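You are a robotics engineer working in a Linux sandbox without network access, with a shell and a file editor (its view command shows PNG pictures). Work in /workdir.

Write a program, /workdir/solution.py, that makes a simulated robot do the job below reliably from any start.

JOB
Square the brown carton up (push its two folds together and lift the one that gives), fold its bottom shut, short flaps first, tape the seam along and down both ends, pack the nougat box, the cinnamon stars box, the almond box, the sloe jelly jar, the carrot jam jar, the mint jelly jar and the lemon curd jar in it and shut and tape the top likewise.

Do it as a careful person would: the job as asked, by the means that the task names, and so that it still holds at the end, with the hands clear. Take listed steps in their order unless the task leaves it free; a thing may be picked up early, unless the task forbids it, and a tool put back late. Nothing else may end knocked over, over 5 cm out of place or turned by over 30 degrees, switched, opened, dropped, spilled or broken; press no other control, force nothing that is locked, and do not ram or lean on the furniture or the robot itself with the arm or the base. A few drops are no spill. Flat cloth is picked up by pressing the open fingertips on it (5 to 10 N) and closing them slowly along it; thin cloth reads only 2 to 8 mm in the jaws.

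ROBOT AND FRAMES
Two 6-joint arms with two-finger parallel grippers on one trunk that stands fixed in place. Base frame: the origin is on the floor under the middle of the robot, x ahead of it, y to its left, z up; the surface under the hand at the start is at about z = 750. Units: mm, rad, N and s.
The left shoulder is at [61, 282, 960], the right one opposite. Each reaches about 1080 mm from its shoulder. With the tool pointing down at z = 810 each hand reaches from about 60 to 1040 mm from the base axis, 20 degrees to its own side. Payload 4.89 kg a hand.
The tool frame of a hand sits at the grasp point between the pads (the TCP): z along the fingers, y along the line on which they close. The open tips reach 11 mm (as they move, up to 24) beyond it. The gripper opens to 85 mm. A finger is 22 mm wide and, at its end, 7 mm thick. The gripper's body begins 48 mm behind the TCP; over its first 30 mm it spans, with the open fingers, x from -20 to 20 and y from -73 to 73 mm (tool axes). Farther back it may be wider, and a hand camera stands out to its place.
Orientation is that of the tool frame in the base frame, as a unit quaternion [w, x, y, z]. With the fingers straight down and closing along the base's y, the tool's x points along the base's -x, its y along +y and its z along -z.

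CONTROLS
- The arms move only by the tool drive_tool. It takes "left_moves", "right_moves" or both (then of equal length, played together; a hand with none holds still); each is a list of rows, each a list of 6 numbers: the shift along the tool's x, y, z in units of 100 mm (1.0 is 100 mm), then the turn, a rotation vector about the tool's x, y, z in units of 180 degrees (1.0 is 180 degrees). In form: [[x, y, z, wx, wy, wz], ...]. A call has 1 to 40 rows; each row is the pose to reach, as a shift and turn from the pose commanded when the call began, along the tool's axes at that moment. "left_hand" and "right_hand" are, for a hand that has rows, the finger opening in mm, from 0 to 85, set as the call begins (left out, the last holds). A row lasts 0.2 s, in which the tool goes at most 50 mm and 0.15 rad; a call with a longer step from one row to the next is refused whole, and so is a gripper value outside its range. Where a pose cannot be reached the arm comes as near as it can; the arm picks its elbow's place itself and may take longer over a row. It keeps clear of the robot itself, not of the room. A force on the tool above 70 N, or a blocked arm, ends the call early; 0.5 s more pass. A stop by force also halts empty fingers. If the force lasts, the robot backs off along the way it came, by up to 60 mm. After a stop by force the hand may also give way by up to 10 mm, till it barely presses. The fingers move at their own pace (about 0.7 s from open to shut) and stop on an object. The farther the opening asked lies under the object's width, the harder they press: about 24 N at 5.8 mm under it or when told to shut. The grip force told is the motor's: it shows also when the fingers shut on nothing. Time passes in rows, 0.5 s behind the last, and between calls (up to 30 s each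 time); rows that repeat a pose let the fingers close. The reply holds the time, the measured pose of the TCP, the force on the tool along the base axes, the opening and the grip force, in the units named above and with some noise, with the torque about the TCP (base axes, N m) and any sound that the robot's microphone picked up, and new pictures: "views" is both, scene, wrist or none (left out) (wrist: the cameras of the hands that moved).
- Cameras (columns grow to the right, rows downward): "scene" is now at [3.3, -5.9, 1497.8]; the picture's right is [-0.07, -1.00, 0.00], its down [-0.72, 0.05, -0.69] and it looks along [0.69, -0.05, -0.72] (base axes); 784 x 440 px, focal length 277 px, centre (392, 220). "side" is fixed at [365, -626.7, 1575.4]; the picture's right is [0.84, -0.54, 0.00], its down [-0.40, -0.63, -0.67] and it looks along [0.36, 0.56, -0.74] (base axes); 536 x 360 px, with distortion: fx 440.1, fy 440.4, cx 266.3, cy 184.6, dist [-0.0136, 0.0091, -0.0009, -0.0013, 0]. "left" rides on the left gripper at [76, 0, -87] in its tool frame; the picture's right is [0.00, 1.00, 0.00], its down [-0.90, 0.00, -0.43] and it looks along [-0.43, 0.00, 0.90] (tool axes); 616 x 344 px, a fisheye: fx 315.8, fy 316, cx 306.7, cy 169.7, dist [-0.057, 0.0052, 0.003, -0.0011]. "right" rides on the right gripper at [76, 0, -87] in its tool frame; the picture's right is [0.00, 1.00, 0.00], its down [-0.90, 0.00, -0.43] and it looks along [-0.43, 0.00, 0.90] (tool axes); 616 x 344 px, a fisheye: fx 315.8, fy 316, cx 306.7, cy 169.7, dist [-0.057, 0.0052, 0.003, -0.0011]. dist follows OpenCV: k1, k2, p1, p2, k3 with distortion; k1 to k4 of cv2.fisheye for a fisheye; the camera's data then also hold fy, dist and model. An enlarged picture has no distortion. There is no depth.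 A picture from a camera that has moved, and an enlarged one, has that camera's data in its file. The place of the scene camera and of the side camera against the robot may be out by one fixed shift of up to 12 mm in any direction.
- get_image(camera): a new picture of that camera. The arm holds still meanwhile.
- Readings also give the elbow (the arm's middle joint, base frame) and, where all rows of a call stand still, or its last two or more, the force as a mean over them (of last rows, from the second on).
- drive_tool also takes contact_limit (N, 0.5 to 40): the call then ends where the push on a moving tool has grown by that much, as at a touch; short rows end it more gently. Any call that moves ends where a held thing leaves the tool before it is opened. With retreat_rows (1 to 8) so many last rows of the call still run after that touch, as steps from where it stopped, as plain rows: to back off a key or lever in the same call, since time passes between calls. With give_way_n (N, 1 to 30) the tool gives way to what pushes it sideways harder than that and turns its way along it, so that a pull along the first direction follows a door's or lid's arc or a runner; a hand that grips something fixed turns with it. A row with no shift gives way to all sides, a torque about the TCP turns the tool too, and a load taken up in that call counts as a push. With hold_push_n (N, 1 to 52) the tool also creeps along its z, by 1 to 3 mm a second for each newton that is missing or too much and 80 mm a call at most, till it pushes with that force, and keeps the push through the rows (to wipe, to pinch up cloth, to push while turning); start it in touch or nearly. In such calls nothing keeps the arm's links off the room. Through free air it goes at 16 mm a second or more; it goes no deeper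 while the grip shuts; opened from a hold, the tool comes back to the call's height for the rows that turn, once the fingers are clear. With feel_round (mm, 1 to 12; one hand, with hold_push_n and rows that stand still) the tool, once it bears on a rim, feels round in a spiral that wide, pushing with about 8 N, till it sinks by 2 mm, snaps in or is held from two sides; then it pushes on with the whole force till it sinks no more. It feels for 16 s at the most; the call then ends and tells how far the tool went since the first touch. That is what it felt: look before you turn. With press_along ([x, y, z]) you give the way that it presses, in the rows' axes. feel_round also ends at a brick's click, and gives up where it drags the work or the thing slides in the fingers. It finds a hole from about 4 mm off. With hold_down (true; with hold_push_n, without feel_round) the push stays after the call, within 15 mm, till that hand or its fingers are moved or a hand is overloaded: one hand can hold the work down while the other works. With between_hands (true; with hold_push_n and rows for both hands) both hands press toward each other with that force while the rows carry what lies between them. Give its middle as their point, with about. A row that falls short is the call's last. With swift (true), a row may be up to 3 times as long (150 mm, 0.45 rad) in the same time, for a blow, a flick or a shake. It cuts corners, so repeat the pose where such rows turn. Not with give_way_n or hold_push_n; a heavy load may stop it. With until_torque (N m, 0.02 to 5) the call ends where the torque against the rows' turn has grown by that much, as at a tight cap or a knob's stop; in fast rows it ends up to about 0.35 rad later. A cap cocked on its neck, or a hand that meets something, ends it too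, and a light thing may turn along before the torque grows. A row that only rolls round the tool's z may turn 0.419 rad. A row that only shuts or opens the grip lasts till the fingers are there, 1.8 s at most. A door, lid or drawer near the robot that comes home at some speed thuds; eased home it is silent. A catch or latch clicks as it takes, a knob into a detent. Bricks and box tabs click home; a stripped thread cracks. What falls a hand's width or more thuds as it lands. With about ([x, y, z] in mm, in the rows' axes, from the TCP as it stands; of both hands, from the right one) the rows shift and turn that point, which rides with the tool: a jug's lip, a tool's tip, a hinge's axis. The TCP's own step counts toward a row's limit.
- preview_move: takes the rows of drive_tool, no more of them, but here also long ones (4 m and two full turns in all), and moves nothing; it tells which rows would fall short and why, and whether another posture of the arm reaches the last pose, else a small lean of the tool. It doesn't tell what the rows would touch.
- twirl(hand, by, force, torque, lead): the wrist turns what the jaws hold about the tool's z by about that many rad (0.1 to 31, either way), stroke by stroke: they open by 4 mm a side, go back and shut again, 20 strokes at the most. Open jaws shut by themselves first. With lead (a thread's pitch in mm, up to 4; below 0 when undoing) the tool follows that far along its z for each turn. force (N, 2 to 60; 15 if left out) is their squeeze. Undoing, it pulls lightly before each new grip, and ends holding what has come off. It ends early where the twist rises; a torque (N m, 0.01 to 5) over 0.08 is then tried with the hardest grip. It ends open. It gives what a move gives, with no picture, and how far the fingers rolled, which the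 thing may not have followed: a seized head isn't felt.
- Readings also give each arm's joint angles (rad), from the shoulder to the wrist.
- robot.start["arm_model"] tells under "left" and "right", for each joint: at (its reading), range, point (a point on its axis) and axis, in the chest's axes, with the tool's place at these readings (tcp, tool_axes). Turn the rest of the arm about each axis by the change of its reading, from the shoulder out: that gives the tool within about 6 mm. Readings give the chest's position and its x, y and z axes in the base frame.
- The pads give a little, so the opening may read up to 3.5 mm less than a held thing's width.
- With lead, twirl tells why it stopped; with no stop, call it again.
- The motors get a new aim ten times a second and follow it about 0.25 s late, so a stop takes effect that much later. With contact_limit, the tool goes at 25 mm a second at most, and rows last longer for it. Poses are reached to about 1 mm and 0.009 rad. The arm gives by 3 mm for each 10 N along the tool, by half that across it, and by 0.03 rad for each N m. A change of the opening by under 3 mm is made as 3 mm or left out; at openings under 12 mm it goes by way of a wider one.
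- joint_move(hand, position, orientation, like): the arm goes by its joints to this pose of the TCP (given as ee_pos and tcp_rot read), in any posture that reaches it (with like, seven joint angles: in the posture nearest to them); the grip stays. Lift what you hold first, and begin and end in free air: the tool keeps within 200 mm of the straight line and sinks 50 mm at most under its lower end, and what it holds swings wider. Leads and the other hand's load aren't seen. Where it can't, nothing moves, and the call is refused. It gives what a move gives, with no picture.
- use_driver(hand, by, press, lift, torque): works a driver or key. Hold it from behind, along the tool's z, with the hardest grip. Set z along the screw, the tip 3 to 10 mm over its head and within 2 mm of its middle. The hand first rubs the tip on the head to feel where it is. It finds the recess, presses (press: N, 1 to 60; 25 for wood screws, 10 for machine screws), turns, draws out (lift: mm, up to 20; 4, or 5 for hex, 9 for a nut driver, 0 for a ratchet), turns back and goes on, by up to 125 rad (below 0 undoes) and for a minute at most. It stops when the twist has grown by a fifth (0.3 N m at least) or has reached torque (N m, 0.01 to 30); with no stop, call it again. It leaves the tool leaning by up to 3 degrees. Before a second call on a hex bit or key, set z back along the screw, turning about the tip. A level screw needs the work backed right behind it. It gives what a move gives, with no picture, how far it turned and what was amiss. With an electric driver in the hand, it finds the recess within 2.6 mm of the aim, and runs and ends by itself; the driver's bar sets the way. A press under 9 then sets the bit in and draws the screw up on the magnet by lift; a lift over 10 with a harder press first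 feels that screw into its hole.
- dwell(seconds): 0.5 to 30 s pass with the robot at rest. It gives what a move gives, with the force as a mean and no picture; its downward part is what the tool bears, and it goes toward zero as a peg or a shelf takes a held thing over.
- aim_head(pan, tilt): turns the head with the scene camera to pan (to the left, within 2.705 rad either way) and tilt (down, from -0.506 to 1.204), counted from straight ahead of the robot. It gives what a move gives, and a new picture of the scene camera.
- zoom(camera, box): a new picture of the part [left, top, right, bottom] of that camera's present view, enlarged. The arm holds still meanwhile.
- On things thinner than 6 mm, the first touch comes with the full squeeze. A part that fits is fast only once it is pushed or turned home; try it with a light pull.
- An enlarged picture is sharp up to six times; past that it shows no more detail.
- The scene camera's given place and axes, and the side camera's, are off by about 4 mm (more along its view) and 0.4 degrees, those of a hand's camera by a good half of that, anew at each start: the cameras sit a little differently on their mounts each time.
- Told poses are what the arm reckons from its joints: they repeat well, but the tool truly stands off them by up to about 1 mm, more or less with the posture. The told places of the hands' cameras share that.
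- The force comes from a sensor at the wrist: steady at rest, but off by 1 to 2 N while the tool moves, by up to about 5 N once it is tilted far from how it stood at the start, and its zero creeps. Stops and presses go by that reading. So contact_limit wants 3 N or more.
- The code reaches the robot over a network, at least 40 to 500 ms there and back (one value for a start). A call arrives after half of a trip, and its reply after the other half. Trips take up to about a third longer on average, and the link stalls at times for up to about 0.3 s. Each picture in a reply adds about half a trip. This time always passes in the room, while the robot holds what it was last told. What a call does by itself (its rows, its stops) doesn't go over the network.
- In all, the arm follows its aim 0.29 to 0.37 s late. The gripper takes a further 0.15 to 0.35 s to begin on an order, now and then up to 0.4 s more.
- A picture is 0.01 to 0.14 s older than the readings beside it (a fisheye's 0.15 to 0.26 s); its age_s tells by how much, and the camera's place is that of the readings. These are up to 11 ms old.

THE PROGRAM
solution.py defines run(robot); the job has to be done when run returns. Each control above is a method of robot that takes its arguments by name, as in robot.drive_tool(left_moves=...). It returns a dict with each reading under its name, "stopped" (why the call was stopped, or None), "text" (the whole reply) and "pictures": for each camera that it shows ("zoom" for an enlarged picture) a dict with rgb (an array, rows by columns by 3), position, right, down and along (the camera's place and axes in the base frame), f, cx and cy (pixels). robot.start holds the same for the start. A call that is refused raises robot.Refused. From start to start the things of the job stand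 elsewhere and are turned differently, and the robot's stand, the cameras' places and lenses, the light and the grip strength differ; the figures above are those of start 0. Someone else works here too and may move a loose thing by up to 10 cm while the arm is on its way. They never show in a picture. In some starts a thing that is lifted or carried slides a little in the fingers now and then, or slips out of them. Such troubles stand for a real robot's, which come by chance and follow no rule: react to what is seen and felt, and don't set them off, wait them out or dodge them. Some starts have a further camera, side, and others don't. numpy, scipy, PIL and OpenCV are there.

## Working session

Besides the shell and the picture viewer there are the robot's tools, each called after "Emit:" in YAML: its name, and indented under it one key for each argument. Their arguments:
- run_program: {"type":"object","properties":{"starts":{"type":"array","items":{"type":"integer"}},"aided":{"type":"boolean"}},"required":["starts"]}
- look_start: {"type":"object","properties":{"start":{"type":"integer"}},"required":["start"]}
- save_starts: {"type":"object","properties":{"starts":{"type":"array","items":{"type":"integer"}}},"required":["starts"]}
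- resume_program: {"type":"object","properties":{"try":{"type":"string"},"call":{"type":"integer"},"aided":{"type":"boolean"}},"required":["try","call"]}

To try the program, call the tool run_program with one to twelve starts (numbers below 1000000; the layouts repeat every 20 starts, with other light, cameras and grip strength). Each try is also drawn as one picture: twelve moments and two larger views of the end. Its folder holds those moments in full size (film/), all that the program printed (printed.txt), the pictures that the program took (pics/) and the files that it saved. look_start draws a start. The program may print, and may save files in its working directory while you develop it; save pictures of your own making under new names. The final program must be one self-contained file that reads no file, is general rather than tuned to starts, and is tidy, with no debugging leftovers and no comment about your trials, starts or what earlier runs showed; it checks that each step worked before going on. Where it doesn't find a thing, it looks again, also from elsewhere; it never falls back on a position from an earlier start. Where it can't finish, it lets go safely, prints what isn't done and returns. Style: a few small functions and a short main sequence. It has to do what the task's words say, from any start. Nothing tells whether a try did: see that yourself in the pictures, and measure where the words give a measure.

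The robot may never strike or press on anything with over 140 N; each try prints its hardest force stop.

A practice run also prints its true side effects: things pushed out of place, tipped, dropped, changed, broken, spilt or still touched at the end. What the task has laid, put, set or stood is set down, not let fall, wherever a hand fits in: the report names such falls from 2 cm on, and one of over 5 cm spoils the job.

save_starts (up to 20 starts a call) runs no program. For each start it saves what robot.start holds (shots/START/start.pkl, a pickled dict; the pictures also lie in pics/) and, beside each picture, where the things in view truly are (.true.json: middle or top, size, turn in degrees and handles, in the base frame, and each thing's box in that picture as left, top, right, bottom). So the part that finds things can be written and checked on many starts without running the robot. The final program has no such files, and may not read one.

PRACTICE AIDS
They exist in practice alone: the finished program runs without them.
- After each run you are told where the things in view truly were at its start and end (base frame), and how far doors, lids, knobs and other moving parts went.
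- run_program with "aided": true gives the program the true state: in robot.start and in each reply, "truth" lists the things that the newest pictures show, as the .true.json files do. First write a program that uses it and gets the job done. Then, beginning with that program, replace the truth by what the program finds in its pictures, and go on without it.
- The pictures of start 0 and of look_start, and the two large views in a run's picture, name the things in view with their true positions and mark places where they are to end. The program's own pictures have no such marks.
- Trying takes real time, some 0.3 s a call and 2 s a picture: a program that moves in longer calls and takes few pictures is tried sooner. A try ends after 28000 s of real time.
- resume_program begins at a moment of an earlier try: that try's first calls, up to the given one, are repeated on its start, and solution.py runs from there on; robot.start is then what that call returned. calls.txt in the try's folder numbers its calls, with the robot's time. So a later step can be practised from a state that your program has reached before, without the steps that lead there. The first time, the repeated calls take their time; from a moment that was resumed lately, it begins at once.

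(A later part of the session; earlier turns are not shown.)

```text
truly, at the end (base frame, mm): brown carton middle [555.0, 87.0, 764.0], turned -90.0 degrees; nougat box middle [523.0, -409.0, 792.0], turned -81.0 degrees; brown carton inside top [513.0, 87.0, 838.0], turned -90.0 degrees; cinnamon stars box middle [636.0, -404.0, 792.0], turned 94.0 degrees; almond box middle [718.0, -381.0, 792.0], turned -90.0 degrees; sloe jelly jar middle [686.0, 286.0, 794.0], turned 40.0 degrees; carrot jam jar middle [511.0, 288.0, 794.0], turned -150.0 degrees; mint jelly jar middle [601.0, 262.0, 794.0], turned 149.0 degrees; lemon curd jar middle [711.0, 150.0, 794.0], turned -172.0 degrees; red tape gun middle [559.0, -254.0, 791.0], turned 3.0 degrees; brown carton right wall middle [555.0, -90.0, 766.0], turned to 2.0 degrees (shut 90.0, open 0.0); brown carton left wall middle [555.0, 120.0, 770.0], turned to 2.0 degrees (shut 90.0, open 0.0); brown carton right bottom flap middle [474.0, -90.0, 766.0], turned to -0.0 degrees (shut 90.0, open 0.0); brown carton left bottom flap middle [474.0, 120.0, 770.0], turned to 0.0 degrees (shut 90.0, open 0.0); brown carton left top flap middle [636.0, 120.0, 770.0], turned to 0.0 degrees (shut 90.0, open 0.0); brown carton back wall middle [555.0, -58.0, 773.0], turned to 178.0 degrees (shut 90.0, open 0.0)
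truly, parts that move: brown carton right wall turns from 90 (shut) to 0 (open) degrees: 2 at the start, 2 to 2 on the way, 2 at the end; brown carton left wall turns from 90 (shut) to 0 (open) degrees: 2 at the start, 2 to 2 on the way, 2 at the end; brown carton left top flap turns from 90 (shut) to 0 (open) degrees: 0 at the start, 0 to 0 on the way, 0 at the end; brown carton back wall turns from 90 (shut) to 0 (open) degrees: 178 at the start, 178 to 178 on the way, 178 at the end; brown carton right bottom flap turns from 90 (shut) to 0 (open) degrees: -0 at the start, -0 to -0 on the way, -0 at the end; brown carton back top flap turns from 90 (shut) to 0 (open) degrees: 0 at the start, 0 to 0 on the way, 0 at the end; brown carton left bottom flap turns from 90 (shut) to 0 (open) degrees: 0 at the start, 0 to 0 on the way, 0 at the end; brown carton right top flap turns from 90 (shut) to 0 (open) degrees: -0 at the start, -0 to -0 on the way, -0 at the end

start 46: the program ran to its end; ended at 258 s after 151 calls; force stops 0; side effects: none; picture: runs/035_start46/film.png
truly, at the start (base frame, mm): brown carton middle [655.0, 137.0, 764.0], turned -90.0 degrees; nougat box middle [641.0, -360.0, 792.0], turned 74.0 degrees; brown carton inside top [613.0, 137.0, 838.0], turned -90.0 degrees; cinnamon stars box middle [753.0, -330.0, 792.0], turned -90.0 degrees; almond box middle [819.0, -330.0, 792.0], turned -90.0 degrees; sloe jelly jar middle [739.0, 357.0, 794.0], turned -80.0 degrees; carrot jam jar middle [618.0, 372.0, 794.0], turned 31.0 degrees; mint jelly jar middle [829.0, 328.0, 794.0], turned -174.0 degrees; lemon curd jar middle [566.0, 293.0, 794.0], turned 86.0 degrees; red tape gun middle [659.0, -204.0, 791.0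], turned 3.0 degrees; brown carton back bottom flap middle [570.0, -7.0, 773.0], turned to 0.0 degrees (shut 90.0, open 0.0); brown carton left wall middle [655.0, 170.0, 770.0], turned to 2.0 degrees (shut 90.0, open 0.0); brown carton back wall middle [655.0, -7.0, 773.0], turned to 178.0 degrees (shut 90.0, open 0.0); brown carton left bottom flap middle [574.0, 170.0, 770.0], turned to 0.0 degrees (shut 90.0, open 0.0); brown carton left top flap middle [736.0, 170.0, 770.0], turned to 0.0 degrees (shut 90.0, open 0.0); brown carton front bottom flap middle [570.0, 137.0, 764.0], turned to -0.0 degrees (shut 90.0, open 0.0)
truly, at the end (base frame, mm): nougat box middle [641.0, -360.0, 792.0], turned 74.0 degrees; brown carton inside top [613.0, 137.0, 838.0], turned -90.0 degrees; cinnamon stars box middle [753.0, -330.0, 792.0], turned -90.0 degrees; almond box middle [819.0, -330.0, 792.0], turned -90.0 degrees; sloe jelly jar middle [739.0, 357.0, 794.0], turned -79.0 degrees; carrot jam jar middle [618.0, 372.0, 794.0], turned 31.0 degrees; mint jelly jar middle [829.0, 329.0, 794.0], turned -175.0 degrees; lemon curd jar middle [566.0, 294.0, 794.0], turned 86.0 degrees; red tape gun middle [659.0, -203.0, 791.0], turned 3.0 degrees; brown carton left bottom flap middle [574.0, 170.0, 770.0], turned to 0.0 degrees (shut 90.0, open 0.0); brown carton left wall middle [655.0, 170.0, 770.0], turned to 2.0 degrees (shut 90.0, open 0.0); brown carton front bottom flap middle [570.0, 138.0, 764.0], turned to 0.0 degrees (shut 90.0, open 0.0)
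truly, parts that move: brown carton back bottom flap turns from 90 (shut) to 0 (open) degrees: 0 at the start, 0 to 0 on the way, 0 at the end; brown carton left wall turns from 90 (shut) to 0 (open) degrees: 2 at the start, 2 to 2 on the way, 2 at the end; brown carton back wall turns from 90 (shut) to 0 (open) degrees: 178 at the start, 178 to 178 on the way, 178 at the end; brown carton left bottom flap turns from 90 (shut) to 0 (open) degrees: 0 at the start, 0 to 0 on the way, 0 at the end; brown carton left top flap turns from 90 (shut) to 0 (open) degrees: 0 at the start, 0 to 0 on the way, 0 at the end; brown carton front bottom flap turns from 90 (shut) to 0 (open) degrees: -0 at the start, -0 to -0 on the way, 0 at the end; brown carton right bottom flap turns from 90 (shut) to 0 (open) degrees: -0 at the start, -0 to -0 on the way, -0 at the end; brown carton back top flap turns from 90 (shut) to 0 (open) degrees: 0 at the start, 0 to 0 on the way, 0 at the end

start 47: the program ran to its end; ended at 151 s after 76 calls; force stops 0; side effects: none; picture: runs/035_start47/film.png
truly, at the start (base frame, mm): brown carton middle [605.0, 87.0, 764.0], turned -90.0 degrees; nougat box middle [633.0, -419.0, 792.0], turned -172.0 degrees; brown carton inside top [563.0, 87.0, 838.0], turned -90.0 degrees; cinnamon stars box middle [723.0, -419.0, 792.0], turned -15.0 degrees; almond box middle [547.0, -393.0, 792.0], turned 32.0 degrees; sloe jelly jar middle [774.0, 324.0, 794.0], turned -116.0 degrees; carrot jam jar middle [548.0, 265.0, 794.0], turned -54.0 degrees; mint jelly jar middle [607.0, 356.0, 794.0], turned -147.0 degrees; lemon curd jar middle [691.0, 256.0, 794.0], turned -62.0 degrees; red tape gun middle [608.0, -254.0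, 791.0], turned 3.0 degrees; brown carton back bottom flap middle [520.0, -58.0, 773.0], turned to 0.0 degrees (shut 90.0, open 0.0); brown carton left top flap middle [686.0, 120.0, 770.0], turned to 0.0 degrees (shut 90.0, open 0.0); brown carton left wall middle [605.0, 120.0, 770.0], turned to 2.0 degrees (shut 90.0, open 0.0); brown carton back wall middle [605.0, -58.0, 773.0], turned to 178.0 degrees (shut 90.0, open 0.0); brown carton left bottom flap middle [524.0, 120.0, 770.0], turned to 0.0 degrees (shut 90.0, open 0.0); brown carton front top flap middle [690.0, 87.0, 764.0], turned to -0.0 degrees (shut 90.0, open 0.0)
truly, at the end (base frame, mm): brown carton middle [605.0, 87.0, 764.0], turned -90.0 degrees; nougat box middle [633.0, -418.0, 792.0], turned -172.0 degrees; brown carton inside top [563.0, 87.0, 838.0], turned -90.0 degrees; cinnamon stars box middle [723.0, -418.0, 792.0], turned -15.0 degrees; almond box middle [547.0, -393.0, 792.0], turned 32.0 degrees; sloe jelly jar middle [774.0, 324.0, 794.0], turned -116.0 degrees; carrot jam jar middle [548.0, 265.0, 794.0], turned -54.0 degrees; mint jelly jar middle [607.0, 356.0, 794.0], turned -147.0 degrees; lemon curd jar middle [691.0, 256.0, 794.0], turned -62.0 degrees; carton leaflet middle [905.0, -30.0, 883.0], turned -90.0 degrees; brown carton back top flap middle [690.0, -58.0, 773.0], turned to 0.0 degrees (shut 90.0, open 0.0); brown carton front top flap middle [690.0, 87.0, 764.0], turned to -0.0 degrees (shut 90.0, open 0.0); brown carton left top flap middle [686.0, 120.0, 770.0], turned to 0.0 degrees (shut 90.0, open 0.0); parcel work board middle [615.0, -30.0, 756.0], turned -90.0 degrees; brown carton back wall middle [605.0, -58.0, 773.0], turned to 178.0 degrees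 (shut 90.0, open 0.0); brown carton left wall middle [605.0, 120.0, 770.0], turned to 2.0 degrees (shut 90.0, open 0.0)
truly, parts that move: brown carton back bottom flap turns from 90 (shut) to 0 (open) degrees: 0 at the start, 0 to 0 on the way, 0 at the end; brown carton left top flap turns from 90 (shut) to 0 (open) degrees: 0 at the start, 0 to 0 on the way, 0 at the end; brown carton left wall turns from 90 (shut) to 0 (open) degrees: 2 at the start, 2 to 2 on the way, 2 at the end; brown carton back wall turns from 90 (shut) to 0 (open) degrees: 178 at the start, 178 to 178 on the way, 178 at the end; brown carton left bottom flap turns from 90 (shut) to 0 (open) degrees: 0 at the start, 0 to 0 on the way, 0 at the end; brown carton front top flap turns from 90 (shut) to 0 (open) degrees: -0 at the start, -0 to -0 on the way, -0 at the end; brown carton right bottom flap turns from 90 (shut) to 0 (open) degrees: -0 at the start, -0 to -0 on the way, -0 at the end; brown carton back top flap turns from 90 (shut) to 0 (open) degrees: 0 at the start, 0 to 0 on the way, 0 at the end

start 49: the program ran to its end; ended at 301 s after 207 calls; force stops 0; side effects: none; picture: runs/035_start49/film.png
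truly, at the start (base frame, mm): brown carton middle [605.0, 87.0, 764.0], turned -90.0 degrees; nougat box middle [675.0, -392.0, 792.0], turned -73.0 degrees; brown carton inside top [563.0, 87.0, 838.0], turned -90.0 degrees; cinnamon stars box middle [548.0, -418.0, 792.0], turned -140.0 degrees; almond box middle [749.0, -389.0, 792.0], turned 70.0 degrees; sloe jelly jar middle [686.0, 359.0, 794.0], turned -117.0 degrees; carrot jam jar middle [699.0, 256.0, 794.0], turned 58.0 degrees; mint jelly jar middle [546.0, 325.0, 794.0], turned -146.0 degrees; lemon curd jar middle [785.0, 277.0, 794.0], turned -148.0 degrees; red tape gun middle [608.0, -254.0, 791.0], turned 3.0 degrees; brown carton back top flap middle [690.0, -58.0, 773.0], turned to 0.0 degrees (shut 90.0, open 0.0); brown carton back wall middle [605.0, -58.0, 773.0], turned to 178.0 degrees (shut 90.0, open 0.0); parcel work board middle [615.0, -30.0, 756.0], turned -90.0 degrees; brown carton back bottom flap middle [520.0, -58.0, 773.0], turned to 0.0 degrees (shut 90.0, open 0.0); carton leaflet middle [905.0, -30.0, 883.0], turned -90.0 degrees; brown carton left top flap middle [686.0, 120.0, 770.0], turned to 0.0 degrees (shut 90.0, open 0.0)
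truly, at the end (base frame, mm): brown carton middle [605.0, 87.0, 764.0], turned -90.0 degrees; nougat box middle [677.0, -391.0, 792.0], turned -74.0 degrees; brown carton inside top [563.0, 87.0, 838.0], turned -90.0 degrees; cinnamon stars box middle [549.0, -418.0, 792.0], turned -141.0 degrees; almond box middle [745.0, -380.0, 792.0], turned 69.0 degrees; sloe jelly jar middle [686.0, 359.0, 794.0], turned -117.0 degrees; carrot jam jar middle [699.0, 255.0, 794.0], turned 57.0 degrees; mint jelly jar middle [547.0, 324.0, 794.0], turned -150.0 degrees; lemon curd jar middle [846.0, 278.0, 775.0], turned -90.0 degrees; red tape gun middle [612.0, -252.0, 791.0], turned 3.0 degrees; brown carton right bottom flap middle [524.0, -90.0, 766.0], turned to -0.0 degrees (shut 90.0, open 0.0); brown carton left bottom flap middle [524.0, 120.0, 770.0], turned to 0.0 degrees (shut 90.0, open 0.0); brown carton right wall middle [605.0, -90.0, 766.0], turned to 2.0 degrees (shut 90.0, open 0.0); brown carton left wall middle [605.0, 120.0, 770.0], turned to 2.0 degrees (shut 90.0, open 0.0); brown carton back bottom flap middle [520.0, -58.0, 773.0], turned to 0.0 degrees (shut 90.0, open 0.0); brown carton back wall middle [605.0, -58.0, 773.0], turned to 178.0 degrees (shut 90.0, open 0.0)
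truly, parts that move: brown carton back top flap turns from 90 (shut) to 0 (open) degrees: 0 at the start, 0 to 0 on the way, 0 at the end; brown carton back wall turns from 90 (shut) to 0 (open) degrees: 178 at the start, 178 to 178 on the way, 178 at the end; brown carton back bottom flap turns from 90 (shut) to 0 (open) degrees: 0 at the start, 0 to 0 on the way, 0 at the end; brown carton left top flap turns from 90 (shut) to 0 (open) degrees: 0 at the start, 0 to 0 on the way, 0 at the end; brown carton left bottom flap turns from 90 (shut) to 0 (open) degrees: 0 at the start, 0 to 0 on the way, 0 at the end; brown carton left wall turns from 90 (shut) to 0 (open) degrees: 2 at the start, 2 to 2 on the way, 2 at the end; brown carton right bottom flap turns from 90 (shut) to 0 (open) degrees: -0 at the start, -0 to -0 on the way, -0 at the end; brown carton right wall turns from 90 (shut) to 0 (open) degrees: 2 at the start, 2 to 2 on the way, 2 at the end

start 50: the program ran to its end; ended at 227 s after 151 calls; force stops 0; side effects: none; picture: runs/035_start50/film.png
truly, at the start (base frame, mm): brown carton middle [605.0, 87.0, 764.0], turned -90.0 degrees; nougat box middle [556.0, -412.0, 792.0], turned 80.0 degrees; brown carton inside top [563.0, 87.0, 838.0], turned -90.0 degrees; cinnamon stars box middle [669.0, -412.0, 792.0], turned -132.0 degrees; almond box middle [769.0, -380.0, 792.0], turned -90.0 degrees; sloe jelly jar middle [500.0, 222.0, 794.0], turned -95.0 degrees; carrot jam jar middle [556.0, 335.0, 794.0], turned 108.0 degrees; mint jelly jar middle [654.0, 286.0, 794.0], turned 81.0 degrees; lemon curd jar middle [742.0, 348.0, 794.0], turned -23.0 degrees; brown carton back bottom flap middle [520.0,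 -58.0, 773.0], turned to 0.0 degrees (shut 90.0, open 0.0); red tape gun middle [608.0, -254.0, 791.0], turned 3.0 degrees; brown carton back wall middle [605.0, -58.0, 773.0], turned to 178.0 degrees (shut 90.0, open 0.0); brown carton left wall middle [605.0, 120.0, 770.0], turned to 2.0 degrees (shut 90.0, open 0.0); brown carton left bottom flap middle [524.0, 120.0, 770.0], turned to 0.0 degrees (shut 90.0, open 0.0); brown carton left top flap middle [686.0, 120.0, 770.0], turned to 0.0 degrees (shut 90.0, open 0.0); parcel work board middle [615.0, -30.0, 756.0], turned -90.0 degrees
truly, at the end (base frame, mm): brown carton middle [605.0, 87.0, 764.0], turned -90.0 degrees; nougat box middle [557.0, -413.0, 792.0], turned 80.0 degrees; brown carton inside top [563.0, 87.0, 838.0], turned -90.0 degrees; cinnamon stars box middle [669.0, -412.0, 792.0], turned -132.0 degrees; almond box middle [769.0, -381.0, 792.0], turned -90.0 degrees; sloe jelly jar middle [501.0, 221.0, 794.0], turned -94.0 degrees; carrot jam jar middle [556.0, 334.0, 794.0], turned 108.0 degrees; mint jelly jar middle [654.0, 285.0, 794.0], turned 81.0 degrees; lemon curd jar middle [743.0, 347.0, 794.0], turned -23.0 degrees; red tape gun middle [609.0, -254.0, 791.0], turned 3.0 degrees; brown carton right bottom flap middle [524.0, -90.0, 766.0], turned to -0.0 degrees (shut 90.0, open 0.0); brown carton left bottom flap middle [524.0, 120.0, 770.0], turned to 0.0 degrees (shut 90.0, open 0.0); brown carton right wall middle [605.0, -90.0, 766.0], turned to 2.0 degrees (shut 90.0, open 0.0); brown carton left wall middle [605.0, 120.0, 770.0], turned to 2.0 degrees (shut 90.0, open 0.0); brown carton back bottom flap middle [520.0, -58.0, 773.0], turned to 0.0 degrees (shut 90.0,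 open 0.0); brown carton back wall middle [605.0, -58.0, 773.0], turned to 178.0 degrees (shut 90.0, open 0.0)
truly, parts that move: brown carton back bottom flap turns from 90 (shut) to 0 (open) degrees: 0 at the start, 0 to 0 on the way, 0 at the end; brown carton back wall turns from 90 (shut) to 0 (open) degrees: 178 at the start, 178 to 178 on the way, 178 at the end; brown carton left wall turns from 90 (shut) to 0 (open) degrees: 2 at the start, 2 to 2 on the way, 2 at the end; brown carton left bottom flap turns from 90 (shut) to 0 (open) degrees: 0 at the start, 0 to 0 on the way, 0 at the end; brown carton left top flap turns from 90 (shut) to 0 (open) degrees: 0 at the start, 0 to 0 on the way, 0 at the end; brown carton right bottom flap turns from 90 (shut) to 0 (open) degrees: -0 at the start, -0 to -0 on the way, -0 at the end; brown carton back top flap turns from 90 (shut) to 0 (open) degrees: 0 at the start, 0 to 0 on the way, 0 at the end; brown carton right top flap turns from 90 (shut) to 0 (open) degrees: -0 at the start, -0 to -0 on the way, -0 at the end

start 52: the program ran to its end; ended at 266 s after 164 calls; force stops 0; side effects: none; picture: runs/035_start52/film.png
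truly, at the start (base frame, mm): brown carton middle [605.0, 87.0, 764.0], turned -90.0 degrees; nougat box middle [667.0, -418.0, 792.0], turned -101.0 degrees; brown carton inside top [563.0, 87.0, 838.0], turned -90.0 degrees; cinnamon stars box middle [578.0, -415.0, 792.0], turned 64.0 degrees; almond box middle [769.0, -380.0, 792.0], turned -90.0 degrees; sloe jelly jar middle [665.0, 346.0, 794.0], turned 12.0 degrees; carrot jam jar middle [672.0, 239.0, 794.0], turned -57.0 degrees; mint jelly jar middle [482.0, 247.0, 794.0], turned 152.0 degrees; lemon curd jar middle [562.0, 309.0, 794.0], turned 63.0 degrees; red tape gun middle [608.0, -254.0, 791.0], turned 3.0 degrees; brown carton right bottom flap middle [524.0, -90.0, 766.0], turned to -0.0 degrees (shut 90.0, open 0.0); brown carton back wall middle [605.0, -58.0, 773.0], turned to 178.0 degrees (shut 90.0, open 0.0); brown carton back bottom flap middle [520.0, -58.0, 773.0], turned to 0.0 degrees (shut 90.0, open 0.0); brown carton left bottom flap middle [524.0, 120.0, 770.0], turned to 0.0 degrees (shut 90.0, open 0.0); brown carton back top flap middle [690.0, -58.0, 773.0], turned to 0.0 degrees (shut 90.0, open 0.0); brown carton left wall middle [605.0, 120.0, 770.0], turned to 2.0 degrees (shut 90.0, open 0.0)
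truly, at the end (base frame, mm): brown carton middle [605.0, 87.0, 764.0], turned -90.0 degrees; nougat box middle [722.0, -347.0, 792.0], turned -103.0 degrees; brown carton inside top [563.0, 87.0, 838.0], turned -90.0 degrees; cinnamon stars box middle [578.0, -415.0, 792.0], turned 64.0 degrees; almond box middle [767.0, -379.0, 792.0], turned -90.0 degrees; sloe jelly jar middle [665.0, 347.0, 794.0], turned 8.0 degrees; carrot jam jar middle [672.0, 239.0, 794.0], turned -57.0 degrees; mint jelly jar middle [482.0, 247.0, 794.0], turned 153.0 degrees; lemon curd jar middle [563.0, 310.0, 794.0], turned 64.0 degrees; red tape gun middle [609.0, -252.0, 791.0], turned 3.0 degrees; brown carton right bottom flap middle [524.0, -90.0, 766.0], turned to -0.0 degrees (shut 90.0, open 0.0); brown carton left bottom flap middle [524.0, 120.0, 770.0], turned to 0.0 degrees (shut 90.0, open 0.0); brown carton left wall middle [605.0, 120.0, 770.0], turned to 2.0 degrees (shut 90.0, open 0.0); brown carton back bottom flap middle [520.0, -58.0, 773.0], turned to 0.0 degrees (shut 90.0, open 0.0); brown carton back wall middle [605.0, -58.0, 773.0], turned to 178.0 degrees (shut 90.0, open 0.0)
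truly, parts that move: brown carton right bottom flap turns from 90 (shut) to 0 (open) degrees: -0 at the start, -0 to -0 on the way, -0 at the end; brown carton back wall turns from 90 (shut) to 0 (open) degrees: 178 at the start, 178 to 178 on the way, 178 at the end; brown carton back bottom flap turns from 90 (shut) to 0 (open) degrees: 0 at the start, 0 to 0 on the way, 0 at the end; brown carton left bottom flap turns from 90 (shut) to 0 (open) degrees: 0 at the start, 0 to 0 on the way, 0 at the end; brown carton back top flap turns from 90 (shut) to 0 (open) degrees: 0 at the start, 0 to 0 on the way, 0 at the end; brown carton left wall turns from 90 (shut) to 0 (open) degrees: 2 at the start, 2 to 2 on the way, 2 at the end; brown carton right wall turns from 90 (shut) to 0 (open) degrees: 2 at the start, 2 to 2 on the way, 2 at the end; brown carton right top flap turns from 90 (shut) to 0 (open) degrees: -0 at the start, -0 to -0 on the way, -0 at the end

start 53: the program ran to its end; ended at 265 s after 165 calls; force stops 0; side effects: none; picture: runs/035_start53/film.png
truly, at the start (base frame, mm): brown carton middle [655.0, 137.0, 764.0], turned -90.0 degrees; nougat box middle [611.0, -325.0, 792.0], turned -143.0 degrees; brown carton inside top [613.0, 137.0, 838.0], turned -90.0 degrees; cinnamon stars box middle [753.0, -330.0, 792.0], turned -90.0 degrees; almond box middle [828.0, -367.0, 792.0], turned 14.0 degrees; sloe jelly jar middle [677.0, 387.0, 794.0], turned 116.0 degrees; carrot jam jar middle [592.0, 359.0, 794.0], turned 45.0 degrees; mint jelly jar middle [796.0, 404.0, 794.0], turned 7.0 degrees; lemon curd jar middle [746.0, 303.0, 794.0], turned 130.0 degrees; red tape gun middle [658.0, -204.0, 791.0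], turned 3.0 degrees; brown carton back wall middle [655.0, -8.0, 773.0], turned to 178.0 degrees (shut 90.0, open 0.0); brown carton back bottom flap middle [570.0, -8.0, 773.0], turned to 0.0 degrees (shut 90.0, open 0.0); brown carton back top flap middle [740.0, -8.0, 773.0], turned to 0.0 degrees (shut 90.0, open 0.0); parcel work board middle [665.0, 20.0, 756.0], turned -90.0 degrees; brown carton left bottom flap middle [574.0, 170.0, 770.0], turned to 0.0 degrees (shut 90.0, open 0.0); brown carton left wall middle [655.0, 170.0, 770.0], turned to 2.0 degrees (shut 90.0, open 0.0)
truly, at the end (base frame, mm): brown carton middle [655.0, 137.0, 764.0], turned -90.0 degrees; nougat box middle [611.0, -325.0, 792.0], turned -143.0 degrees; brown carton inside top [613.0, 137.0, 838.0], turned -90.0 degrees; cinnamon stars box middle [753.0, -330.0, 792.0], turned -90.0 degrees; almond box middle [828.0, -367.0, 792.0], turned 14.0 degrees; sloe jelly jar middle [683.0, 378.0, 794.0], turned 111.0 degrees; carrot jam jar middle [593.0, 358.0, 794.0], turned 45.0 degrees; mint jelly jar middle [795.0, 403.0, 794.0], turned 4.0 degrees; lemon curd jar middle [746.0, 302.0, 794.0], turned 130.0 degrees; red tape gun middle [659.0, -203.0, 791.0], turned 3.0 degrees; brown carton left bottom flap middle [574.0, 170.0, 770.0], turned to 0.0 degrees (shut 90.0, open 0.0); brown carton left wall middle [655.0, 170.0, 770.0], turned to 2.0 degrees (shut 90.0, open 0.0); brown carton front bottom flap middle [570.0, 137.0, 764.0], turned to 0.0 degrees (shut 90.0, open 0.0)
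truly, parts that move: brown carton back wall turns from 90 (shut) to 0 (open) degrees: 178 at the start, 178 to 178 on the way, 178 at the end; brown carton back bottom flap turns from 90 (shut) to 0 (open) degrees: 0 at the start, 0 to 0 on the way, 0 at the end; brown carton back top flap turns from 90 (shut) to 0 (open) degrees: 0 at the start, 0 to 0 on the way, 0 at the end; brown carton left bottom flap turns from 90 (shut) to 0 (open) degrees: 0 at the start, 0 to 0 on the way, 0 at the end; brown carton left wall turns from 90 (shut) to 0 (open) degrees: 2 at the start, 2 to 2 on the way, 2 at the end; brown carton front bottom flap turns from 90 (shut) to 0 (open) degrees: -0 at the start, -0 to -0 on the way, 0 at the end; brown carton right bottom flap turns from 90 (shut) to 0 (open) degrees: -0 at the start, -0 to -0 on the way, -0 at the end; brown carton right wall turns from 90 (shut) to 0 (open) degrees: 2 at the start, 2 to 2 on the way, 2 at the end

start 55: the program ran to its end; ended at 285 s after 162 calls; force stops 0; side effects: none; picture: runs/035_start55/film.png
truly, at the start (base frame, mm): brown carton middle [555.0, 137.0, 764.0], turned -90.0 degrees; nougat box middle [558.0, -320.0, 792.0], turned 20.0 degrees; brown carton inside top [513.0, 137.0, 838.0], turned -90.0 degrees; cinnamon stars box middle [653.0, -330.0, 792.0], turned -90.0 degrees; almond box middle [719.0, -330.0, 792.0], turned -90.0 degrees; sloe jelly jar middle [621.0, 357.0, 794.0], turned -14.0 degrees; carrot jam jar middle [715.0, 48.0, 794.0], turned -178.0 degrees; mint jelly jar middle [455.0, 299.0, 794.0], turned 110.0 degrees; lemon curd jar middle [720.0, 301.0, 794.0], turned 36.0 degrees; red tape gun middle [558.0, -204.0, 791.0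], turned 3.0 degrees; brown carton left wall middle [555.0, 170.0, 770.0], turned to 2.0 degrees (shut 90.0, open 0.0); brown carton left top flap middle [636.0, 170.0, 770.0], turned to 0.0 degrees (shut 90.0, open 0.0); brown carton left bottom flap middle [474.0, 170.0, 770.0], turned to 0.0 degrees (shut 90.0, open 0.0); brown carton back wall middle [555.0, -8.0, 773.0], turned to 178.0 degrees (shut 90.0, open 0.0); brown carton back bottom flap middle [470.0, -7.0, 773.0], turned to 0.0 degrees (shut 90.0, open 0.0); brown carton front top flap middle [640.0, 137.0, 764.0], turned to -0.0 degrees (shut 90.0, open 0.0)
truly, at the end (base frame, mm): brown carton middle [555.0, 137.0, 764.0], turned -90.0 degrees; nougat box middle [557.0, -321.0, 792.0], turned 21.0 degrees; brown carton inside top [513.0, 137.0, 838.0], turned -90.0 degrees; cinnamon stars box middle [653.0, -331.0, 792.0], turned -90.0 degrees; almond box middle [719.0, -331.0, 792.0], turned -90.0 degrees; sloe jelly jar middle [621.0, 355.0, 794.0], turned -14.0 degrees; carrot jam jar middle [713.0, 46.0, 794.0], turned -178.0 degrees; mint jelly jar middle [455.0, 299.0, 794.0], turned 110.0 degrees; lemon curd jar middle [719.0, 300.0, 794.0], turned 36.0 degrees; red tape gun middle [560.0, -205.0, 791.0], turned 3.0 degrees; brown carton left wall middle [555.0, 170.0, 770.0], turned to 2.0 degrees (shut 90.0, open 0.0); brown carton left bottom flap middle [474.0, 170.0, 770.0], turned to 0.0 degrees (shut 90.0, open 0.0); brown carton left top flap middle [636.0, 170.0, 770.0], turned to 0.0 degrees (shut 90.0, open 0.0); brown carton front bottom flap middle [470.0, 137.0, 764.0], turned to 0.0 degrees (shut 90.0, open 0.0); brown carton front top flap middle [640.0, 137.0, 764.0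], turned to 0.0 degrees (shut 90.0, open 0.0)
truly, parts that move: brown carton left wall turns from 90 (shut) to 0 (open) degrees: 2 at the start, 2 to 2 on the way, 2 at the end; brown carton left top flap turns from 90 (shut) to 0 (open) degrees: 0 at the start, 0 to 0 on the way, 0 at the end; brown carton left bottom flap turns from 90 (shut) to 0 (open) degrees: 0 at the start, 0 to 0 on the way, 0 at the end; brown carton back wall turns from 90 (shut) to 0 (open) degrees: 178 at the start, 178 to 178 on the way, 178 at the end; brown carton back bottom flap turns from 90 (shut) to 0 (open) degrees: 0 at the start, 0 to 0 on the way, 0 at the end; brown carton front top flap turns from 90 (shut) to 0 (open) degrees: -0 at the start, -0 to -0 on the way, 0 at the end; brown carton front bottom flap turns from 90 (shut) to 0 (open) degrees: -0 at the start, -0 to -0 on the way, 0 at the end; brown carton back top flap turns from 90 (shut) to 0 (open) degrees: 0 at the start, 0 to 0 on the way, 0 at the end

start 57: the program ran to its end; ended at 242 s after 151 calls; force stops 0; side effects: none; picture: runs/035_start57/film.png
truly, at the start (base frame, mm): brown carton middle [599.0, 32.0, 764.0], turned -90.0 degrees; nougat box middle [553.0, -463.0, 792.0], turned 3.0 degrees; brown carton inside top [557.0, 32.0, 838.0], turned -90.0 degrees; cinnamon stars box middle [748.0, -119.0, 792.0], turned -73.0 degrees; almond box middle [700.0, -426.0, 792.0], turned 12.0 degrees; sloe jelly jar middle [773.0, 301.0, 794.0], turned -153.0 degrees; carrot jam jar middle [521.0, 233.0, 794.0], turned 78.0 degrees; mint jelly jar middle [741.0, 185.0, 794.0], turned -158.0 degrees; lemon curd jar middle [619.0, 267.0, 794.0], turned -23.0 degrees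; red tape gun middle [601.0, -309.0, 791.0], turned 3.0 degrees; brown carton left wall middle [600.0, 64.0, 770.0], turned to 2.0 degrees (shut 90.0, open 0.0); brown carton left bottom flap middle [518.0, 65.0, 770.0], turned to 0.0 degrees (shut 90.0, open 0.0); brown carton left top flap middle [681.0, 64.0, 770.0], turned to 0.0 degrees (shut 90.0, open 0.0); brown carton front bottom flap middle [514.0, 32.0, 764.0], turned to -0.0 degrees (shut 90.0, open 0.0); brown carton front top flap middle [685.0, 31.0, 764.0], turned to -0.0 degrees (shut 90.0, open 0.0); brown carton back top flap middle [684.0, -114.0, 773.0], turned to 0.0 degrees (shut 90.0, open 0.0)
truly, at the end (base frame, mm): brown carton middle [599.0, 32.0, 764.0], turned -90.0 degrees; nougat box middle [552.0, -463.0, 792.0], turned 3.0 degrees; brown carton inside top [557.0, 32.0, 838.0], turned -90.0 degrees; cinnamon stars box middle [747.0, -120.0, 792.0], turned -72.0 degrees; almond box middle [699.0, -427.0, 792.0], turned 12.0 degrees; sloe jelly jar middle [773.0, 300.0, 794.0], turned -154.0 degrees; carrot jam jar middle [521.0, 232.0, 794.0], turned 79.0 degrees; mint jelly jar middle [741.0, 184.0, 794.0], turned -158.0 degrees; lemon curd jar middle [618.0, 266.0, 794.0], turned -24.0 degrees; red tape gun middle [602.0, -310.0, 791.0], turned 3.0 degrees; brown carton right bottom flap middle [517.0, -145.0, 766.0], turned to -0.0 degrees (shut 90.0, open 0.0); brown carton back bottom flap middle [514.0, -113.0, 773.0], turned to 0.0 degrees (shut 90.0, open 0.0); brown carton back wall middle [599.0, -113.0, 773.0], turned to 178.0 degrees (shut 90.0, open 0.0); brown carton back top flap middle [684.0, -114.0, 773.0], turned to 0.0 degrees (shut 90.0, open 0.0); parcel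 work board middle [609.0, -86.0, 756.0], turned -90.0 degrees
truly, parts that move: brown carton left wall turns from 90 (shut) to 0 (open) degrees: 2 at the start, 2 to 2 on the way, 2 at the end; brown carton left bottom flap turns from 90 (shut) to 0 (open) degrees: 0 at the start, 0 to 0 on the way, 0 at the end; brown carton left top flap turns from 90 (shut) to 0 (open) degrees: 0 at the start, 0 to 0 on the way, 0 at the end; brown carton front bottom flap turns from 90 (shut) to 0 (open) degrees: -0 at the start, -0 to -0 on the way, 0 at the end; brown carton front top flap turns from 90 (shut) to 0 (open) degrees: -0 at the start, -0 to -0 on the way, 0 at the end; brown carton back top flap turns from 90 (shut) to 0 (open) degrees: 0 at the start, 0 to 0 on the way, 0 at the end; brown carton back bottom flap turns from 90 (shut) to 0 (open) degrees: 0 at the start, 0 to 0 on the way, 0 at the end; brown carton back wall turns from 90 (shut) to 0 (open) degrees: 178 at the start, 178 to 178 on the way, 178 at the end
```

```bash
cd /workdir; ls; ls runs | tail -15; wc -l n/*; cat n/lib.py
```

```text
__pycache__
clr.py
data.py
dev
fake.py
fake2.py
gaps.py
geo.py
mk.sh
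mont.py
n
off.py
old
packopt.py
pics
pr.py
runs
shots
solution.py
start0
t1.py
t10.py
t11.py
t2.py
t3.py
t4.py
t5.py
t6.py
t7.py
t8.py
t9.py
tv.py
v
032_start38
033_start25
034_start40
035_start40
035_start41
035_start43
035_start45
035_start46
035_start47
035_start49
035_start50
035_start52
035_start53
035_start55
035_start57
   61 n/dbg.py
  114 n/eyes.py
  170 n/lib.py
   46 n/main.py
   84 n/open.py
  142 n/pack.py
   37 n/pv.py
   13 n/pv2.py
   17 n/pv3.py
  200 n/see.py
  161 n/shut.py
   75 n/spy.py
   59 n/x1.py
   42 n/x2.py
   29 n/x3.py
   35 n/x4.py
   41 n/x5.py
   20 n/x6.py
   26 n/x7.py
    9 n/xf.py
 1381 total
"""Two arms set a flat carton up, tape its bottom, pack it, and shut and tape its top."""
import re
from contextlib import suppress
from functools import partial
from itertools import chain

import cv2
import numpy as np
from scipy.optimize import linear_sum_assignment
from scipy.spatial.transform import Rotation

HANDS = ('left', 'right')
SIDE = {'left': 1, 'right': -1}
BOARD = 762
BOXES = ('nougat box', 'cinnamon stars box', 'almond box')
JARS = ('sloe jelly jar', 'carrot jam jar', 'mint jelly jar', 'lemon curd jar')
GUN = 'tape gun'


class Failed(Exception):
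    """A step did not work."""


def require(condition, trouble):
    if not condition:
        raise Failed(trouble)


# ---------------------------------------------------------------- poses (4 x 4, mm and degrees)

inv, norm = np.linalg.inv, np.linalg.norm


def shift(x=0.0, y=0.0, z=0.0):
    pose = np.eye(4)
    pose[:3, 3] = x, y, z
    return pose


def turn(axis, degrees):
    pose = np.eye(4)
    pose[:3, :3] = Rotation.from_euler(axis, degrees, degrees=True).as_matrix()
    return pose


def sin(degrees):
    return np.sin(np.radians(degrees))


def cos(degrees):
    return np.cos(np.radians(degrees))


def yaw_of(pose):
    return np.degrees(np.arctan2(pose[1, 0], pose[0, 0]))


def apart(a, b):
    return norm((a - b)[:3, 3])


def rotvec(a, b):
    return Rotation.from_matrix(a[:3, :3].T @ b[:3, :3]).as_rotvec()


def blend(a, b, part):
    pose = a.copy()
    pose[:3, 3] += part * (b - a)[:3, 3]
    pose[:3, :3] = a[:3, :3] @ Rotation.from_rotvec(part * rotvec(a, b)).as_matrix()
    return pose


def tip(opening=0):
    """From the fingertips back to the TCP."""
    return shift(z=13 * (opening / 85) ** 2 - 24)


DOWN = turn('y', 180)
PARKED = {hand: shift(540, 20 + 340 * side, 1130) @ turn('z', -60 * side) @ DOWN for hand, side in SIDE.items()}


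def unwound(start, end):
    """The way from one downward pose to another on which the wrist does not wind up."""
    a, b = (yaw_of(pose @ DOWN) for pose in (start, end))
    return [shift(*(start + end)[:3, 3] / 2) @ turn('z', (a + b) / 2) @ DOWN] * int(abs(a - b) > 150) + [end]


# ---------------------------------------------------------------- the two arms

class Arms:
    def __init__(self, robot):
        self.robot, self.reply = robot, robot.start
        self.aim = {hand: self.pose(hand) for hand in HANDS}
        self.carrying = set()
        self.heard = ''

    def pose(self, hand):
        pose = shift(*self.reply[hand + '_ee_pos'])
        pose[:3, :3] = Rotation.from_quat(np.roll(self.reply[hand + '_tcp_rot'], -1)).as_matrix()
        return pose

    def force(self, hand):
        return np.array(self.reply[hand + '_ft_force'])

    def width(self, hand):
        return self.reply[hand + '_gripper_width']

    def moved(self, hand, x=0.0, y=0.0, z=0.0):
        return shift(x, y, z) @ self.aim[hand]

    def move(self, left=None, right=None, grip=None, step=48, **options):
        """Take the hands through their poses side by side; true if a touch ended the move."""
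        goals = {hand: np.reshape(poses, (-1, 4, 4)) for hand, poses in zip(HANDS, (left, right)) if poses is not None}
        rows = {hand: [self.aim[hand]] for hand in goals}
        for k in range(max(map(len, goals.values()))):
            legs = {hand: (rows[hand][-1], poses[min(k, len(poses) - 1)]) for hand, poses in goals.items()}
            count = int(max(max(apart(a, b) / step, norm(rotvec(a, b)) / 0.145) for a, b in legs.values())) + 1
            for hand, (a, b) in legs.items():
                rows[hand] += [blend(a, b, (i + 1) / count) for i in range(count)]
        options.update({hand + '_hand': float(opening) for hand, opening in (grip or {}).items()})
        return any(self.drive({hand: poses[first:first + 40] for hand, poses in rows.items()}, options)
                   for first in range(1, len(rows[hand]), 40))

    def drive(self, rows, options):
        moves = {hand + '_moves': [[*map(float, (inv(self.aim[hand]) @ pose)[:3, 3] / 100),
                                    *map(float, rotvec(self.aim[hand], pose) / np.pi)] for pose in poses]
                 for hand, poses in rows.items()}
        self.reply = self.robot.drive_tool(**moves, **options)
        text, stopped = self.reply['text'], self.reply['stopped'] or ''
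        self.heard += ' '.join(re.findall('heard: .*', text))
        touched = 'as much as was asked' in stopped
        for hand, poses in rows.items():
            short = f'{hand} hand out of reach' in text and apart(self.pose(hand), poses[-1]) > 3
            self.aim[hand] = self.pose(hand) if short or stopped and not touched else poses[-1].copy()
            if touched:
                self.aim[hand][:3, 3] = self.pose(hand)[:3, 3]
        parted = re.search(r'row (\d+) \((\w+) hand\): the held thing left', stopped)
        if parted and parted[2] not in self.carrying:      # fingertips that only pressed on something came off it
            return self.move(**{hand: poses[int(parted[1]) - 1:] for hand, poses in rows.items()}, **options)
        if parted:
            self.carrying.remove(parted[2])
        require(touched or not stopped, stopped)
        require(all(float(mm) < 15 for mm in re.findall(r'short by ([\d.]+) mm', text)), 'a pose was out of reach')
        return touched

    def grip(self, **openings):
        self.move(**{hand: [self.aim[hand]] * 3 for hand in openings}, grip=openings)

    def settle(self, *hands):
        """Let hands that are in free air come to rest, and go on from where they truly are."""
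        self.reply = self.robot.dwell(seconds=0.5)
        for hand in hands:
            self.aim[hand] = shift(*(self.pose(hand) - self.aim[hand])[:3, 3]) @ self.aim[hand]

    def park(self, *hands):
        """Go straight up clear of the work, then aside, out of the scene camera's view."""
        ways = {hand: [self.moved(hand, z=max(0, 1020 - self.aim[hand][2, 3])), *unwound(self.aim[hand], PARKED[hand])]
                for hand in hands if apart(self.aim[hand], PARKED[hand]) > 5}
        if ways:
            self.move(**ways)

    def press_down(self, hand, newtons):
        """Go down till the hand bears on the work with about that force."""
        for _ in range(4):
            missing = newtons - self.force(hand)[2]
            if abs(missing) < 0.2 * newtons:
                return
            self.move(**{hand: [self.moved(hand, z=-np.clip(0.35 * missing, -5, 5))] * 2})
        require(self.force(hand)[2] > newtons / 2, 'the hand found nothing to press on')
```

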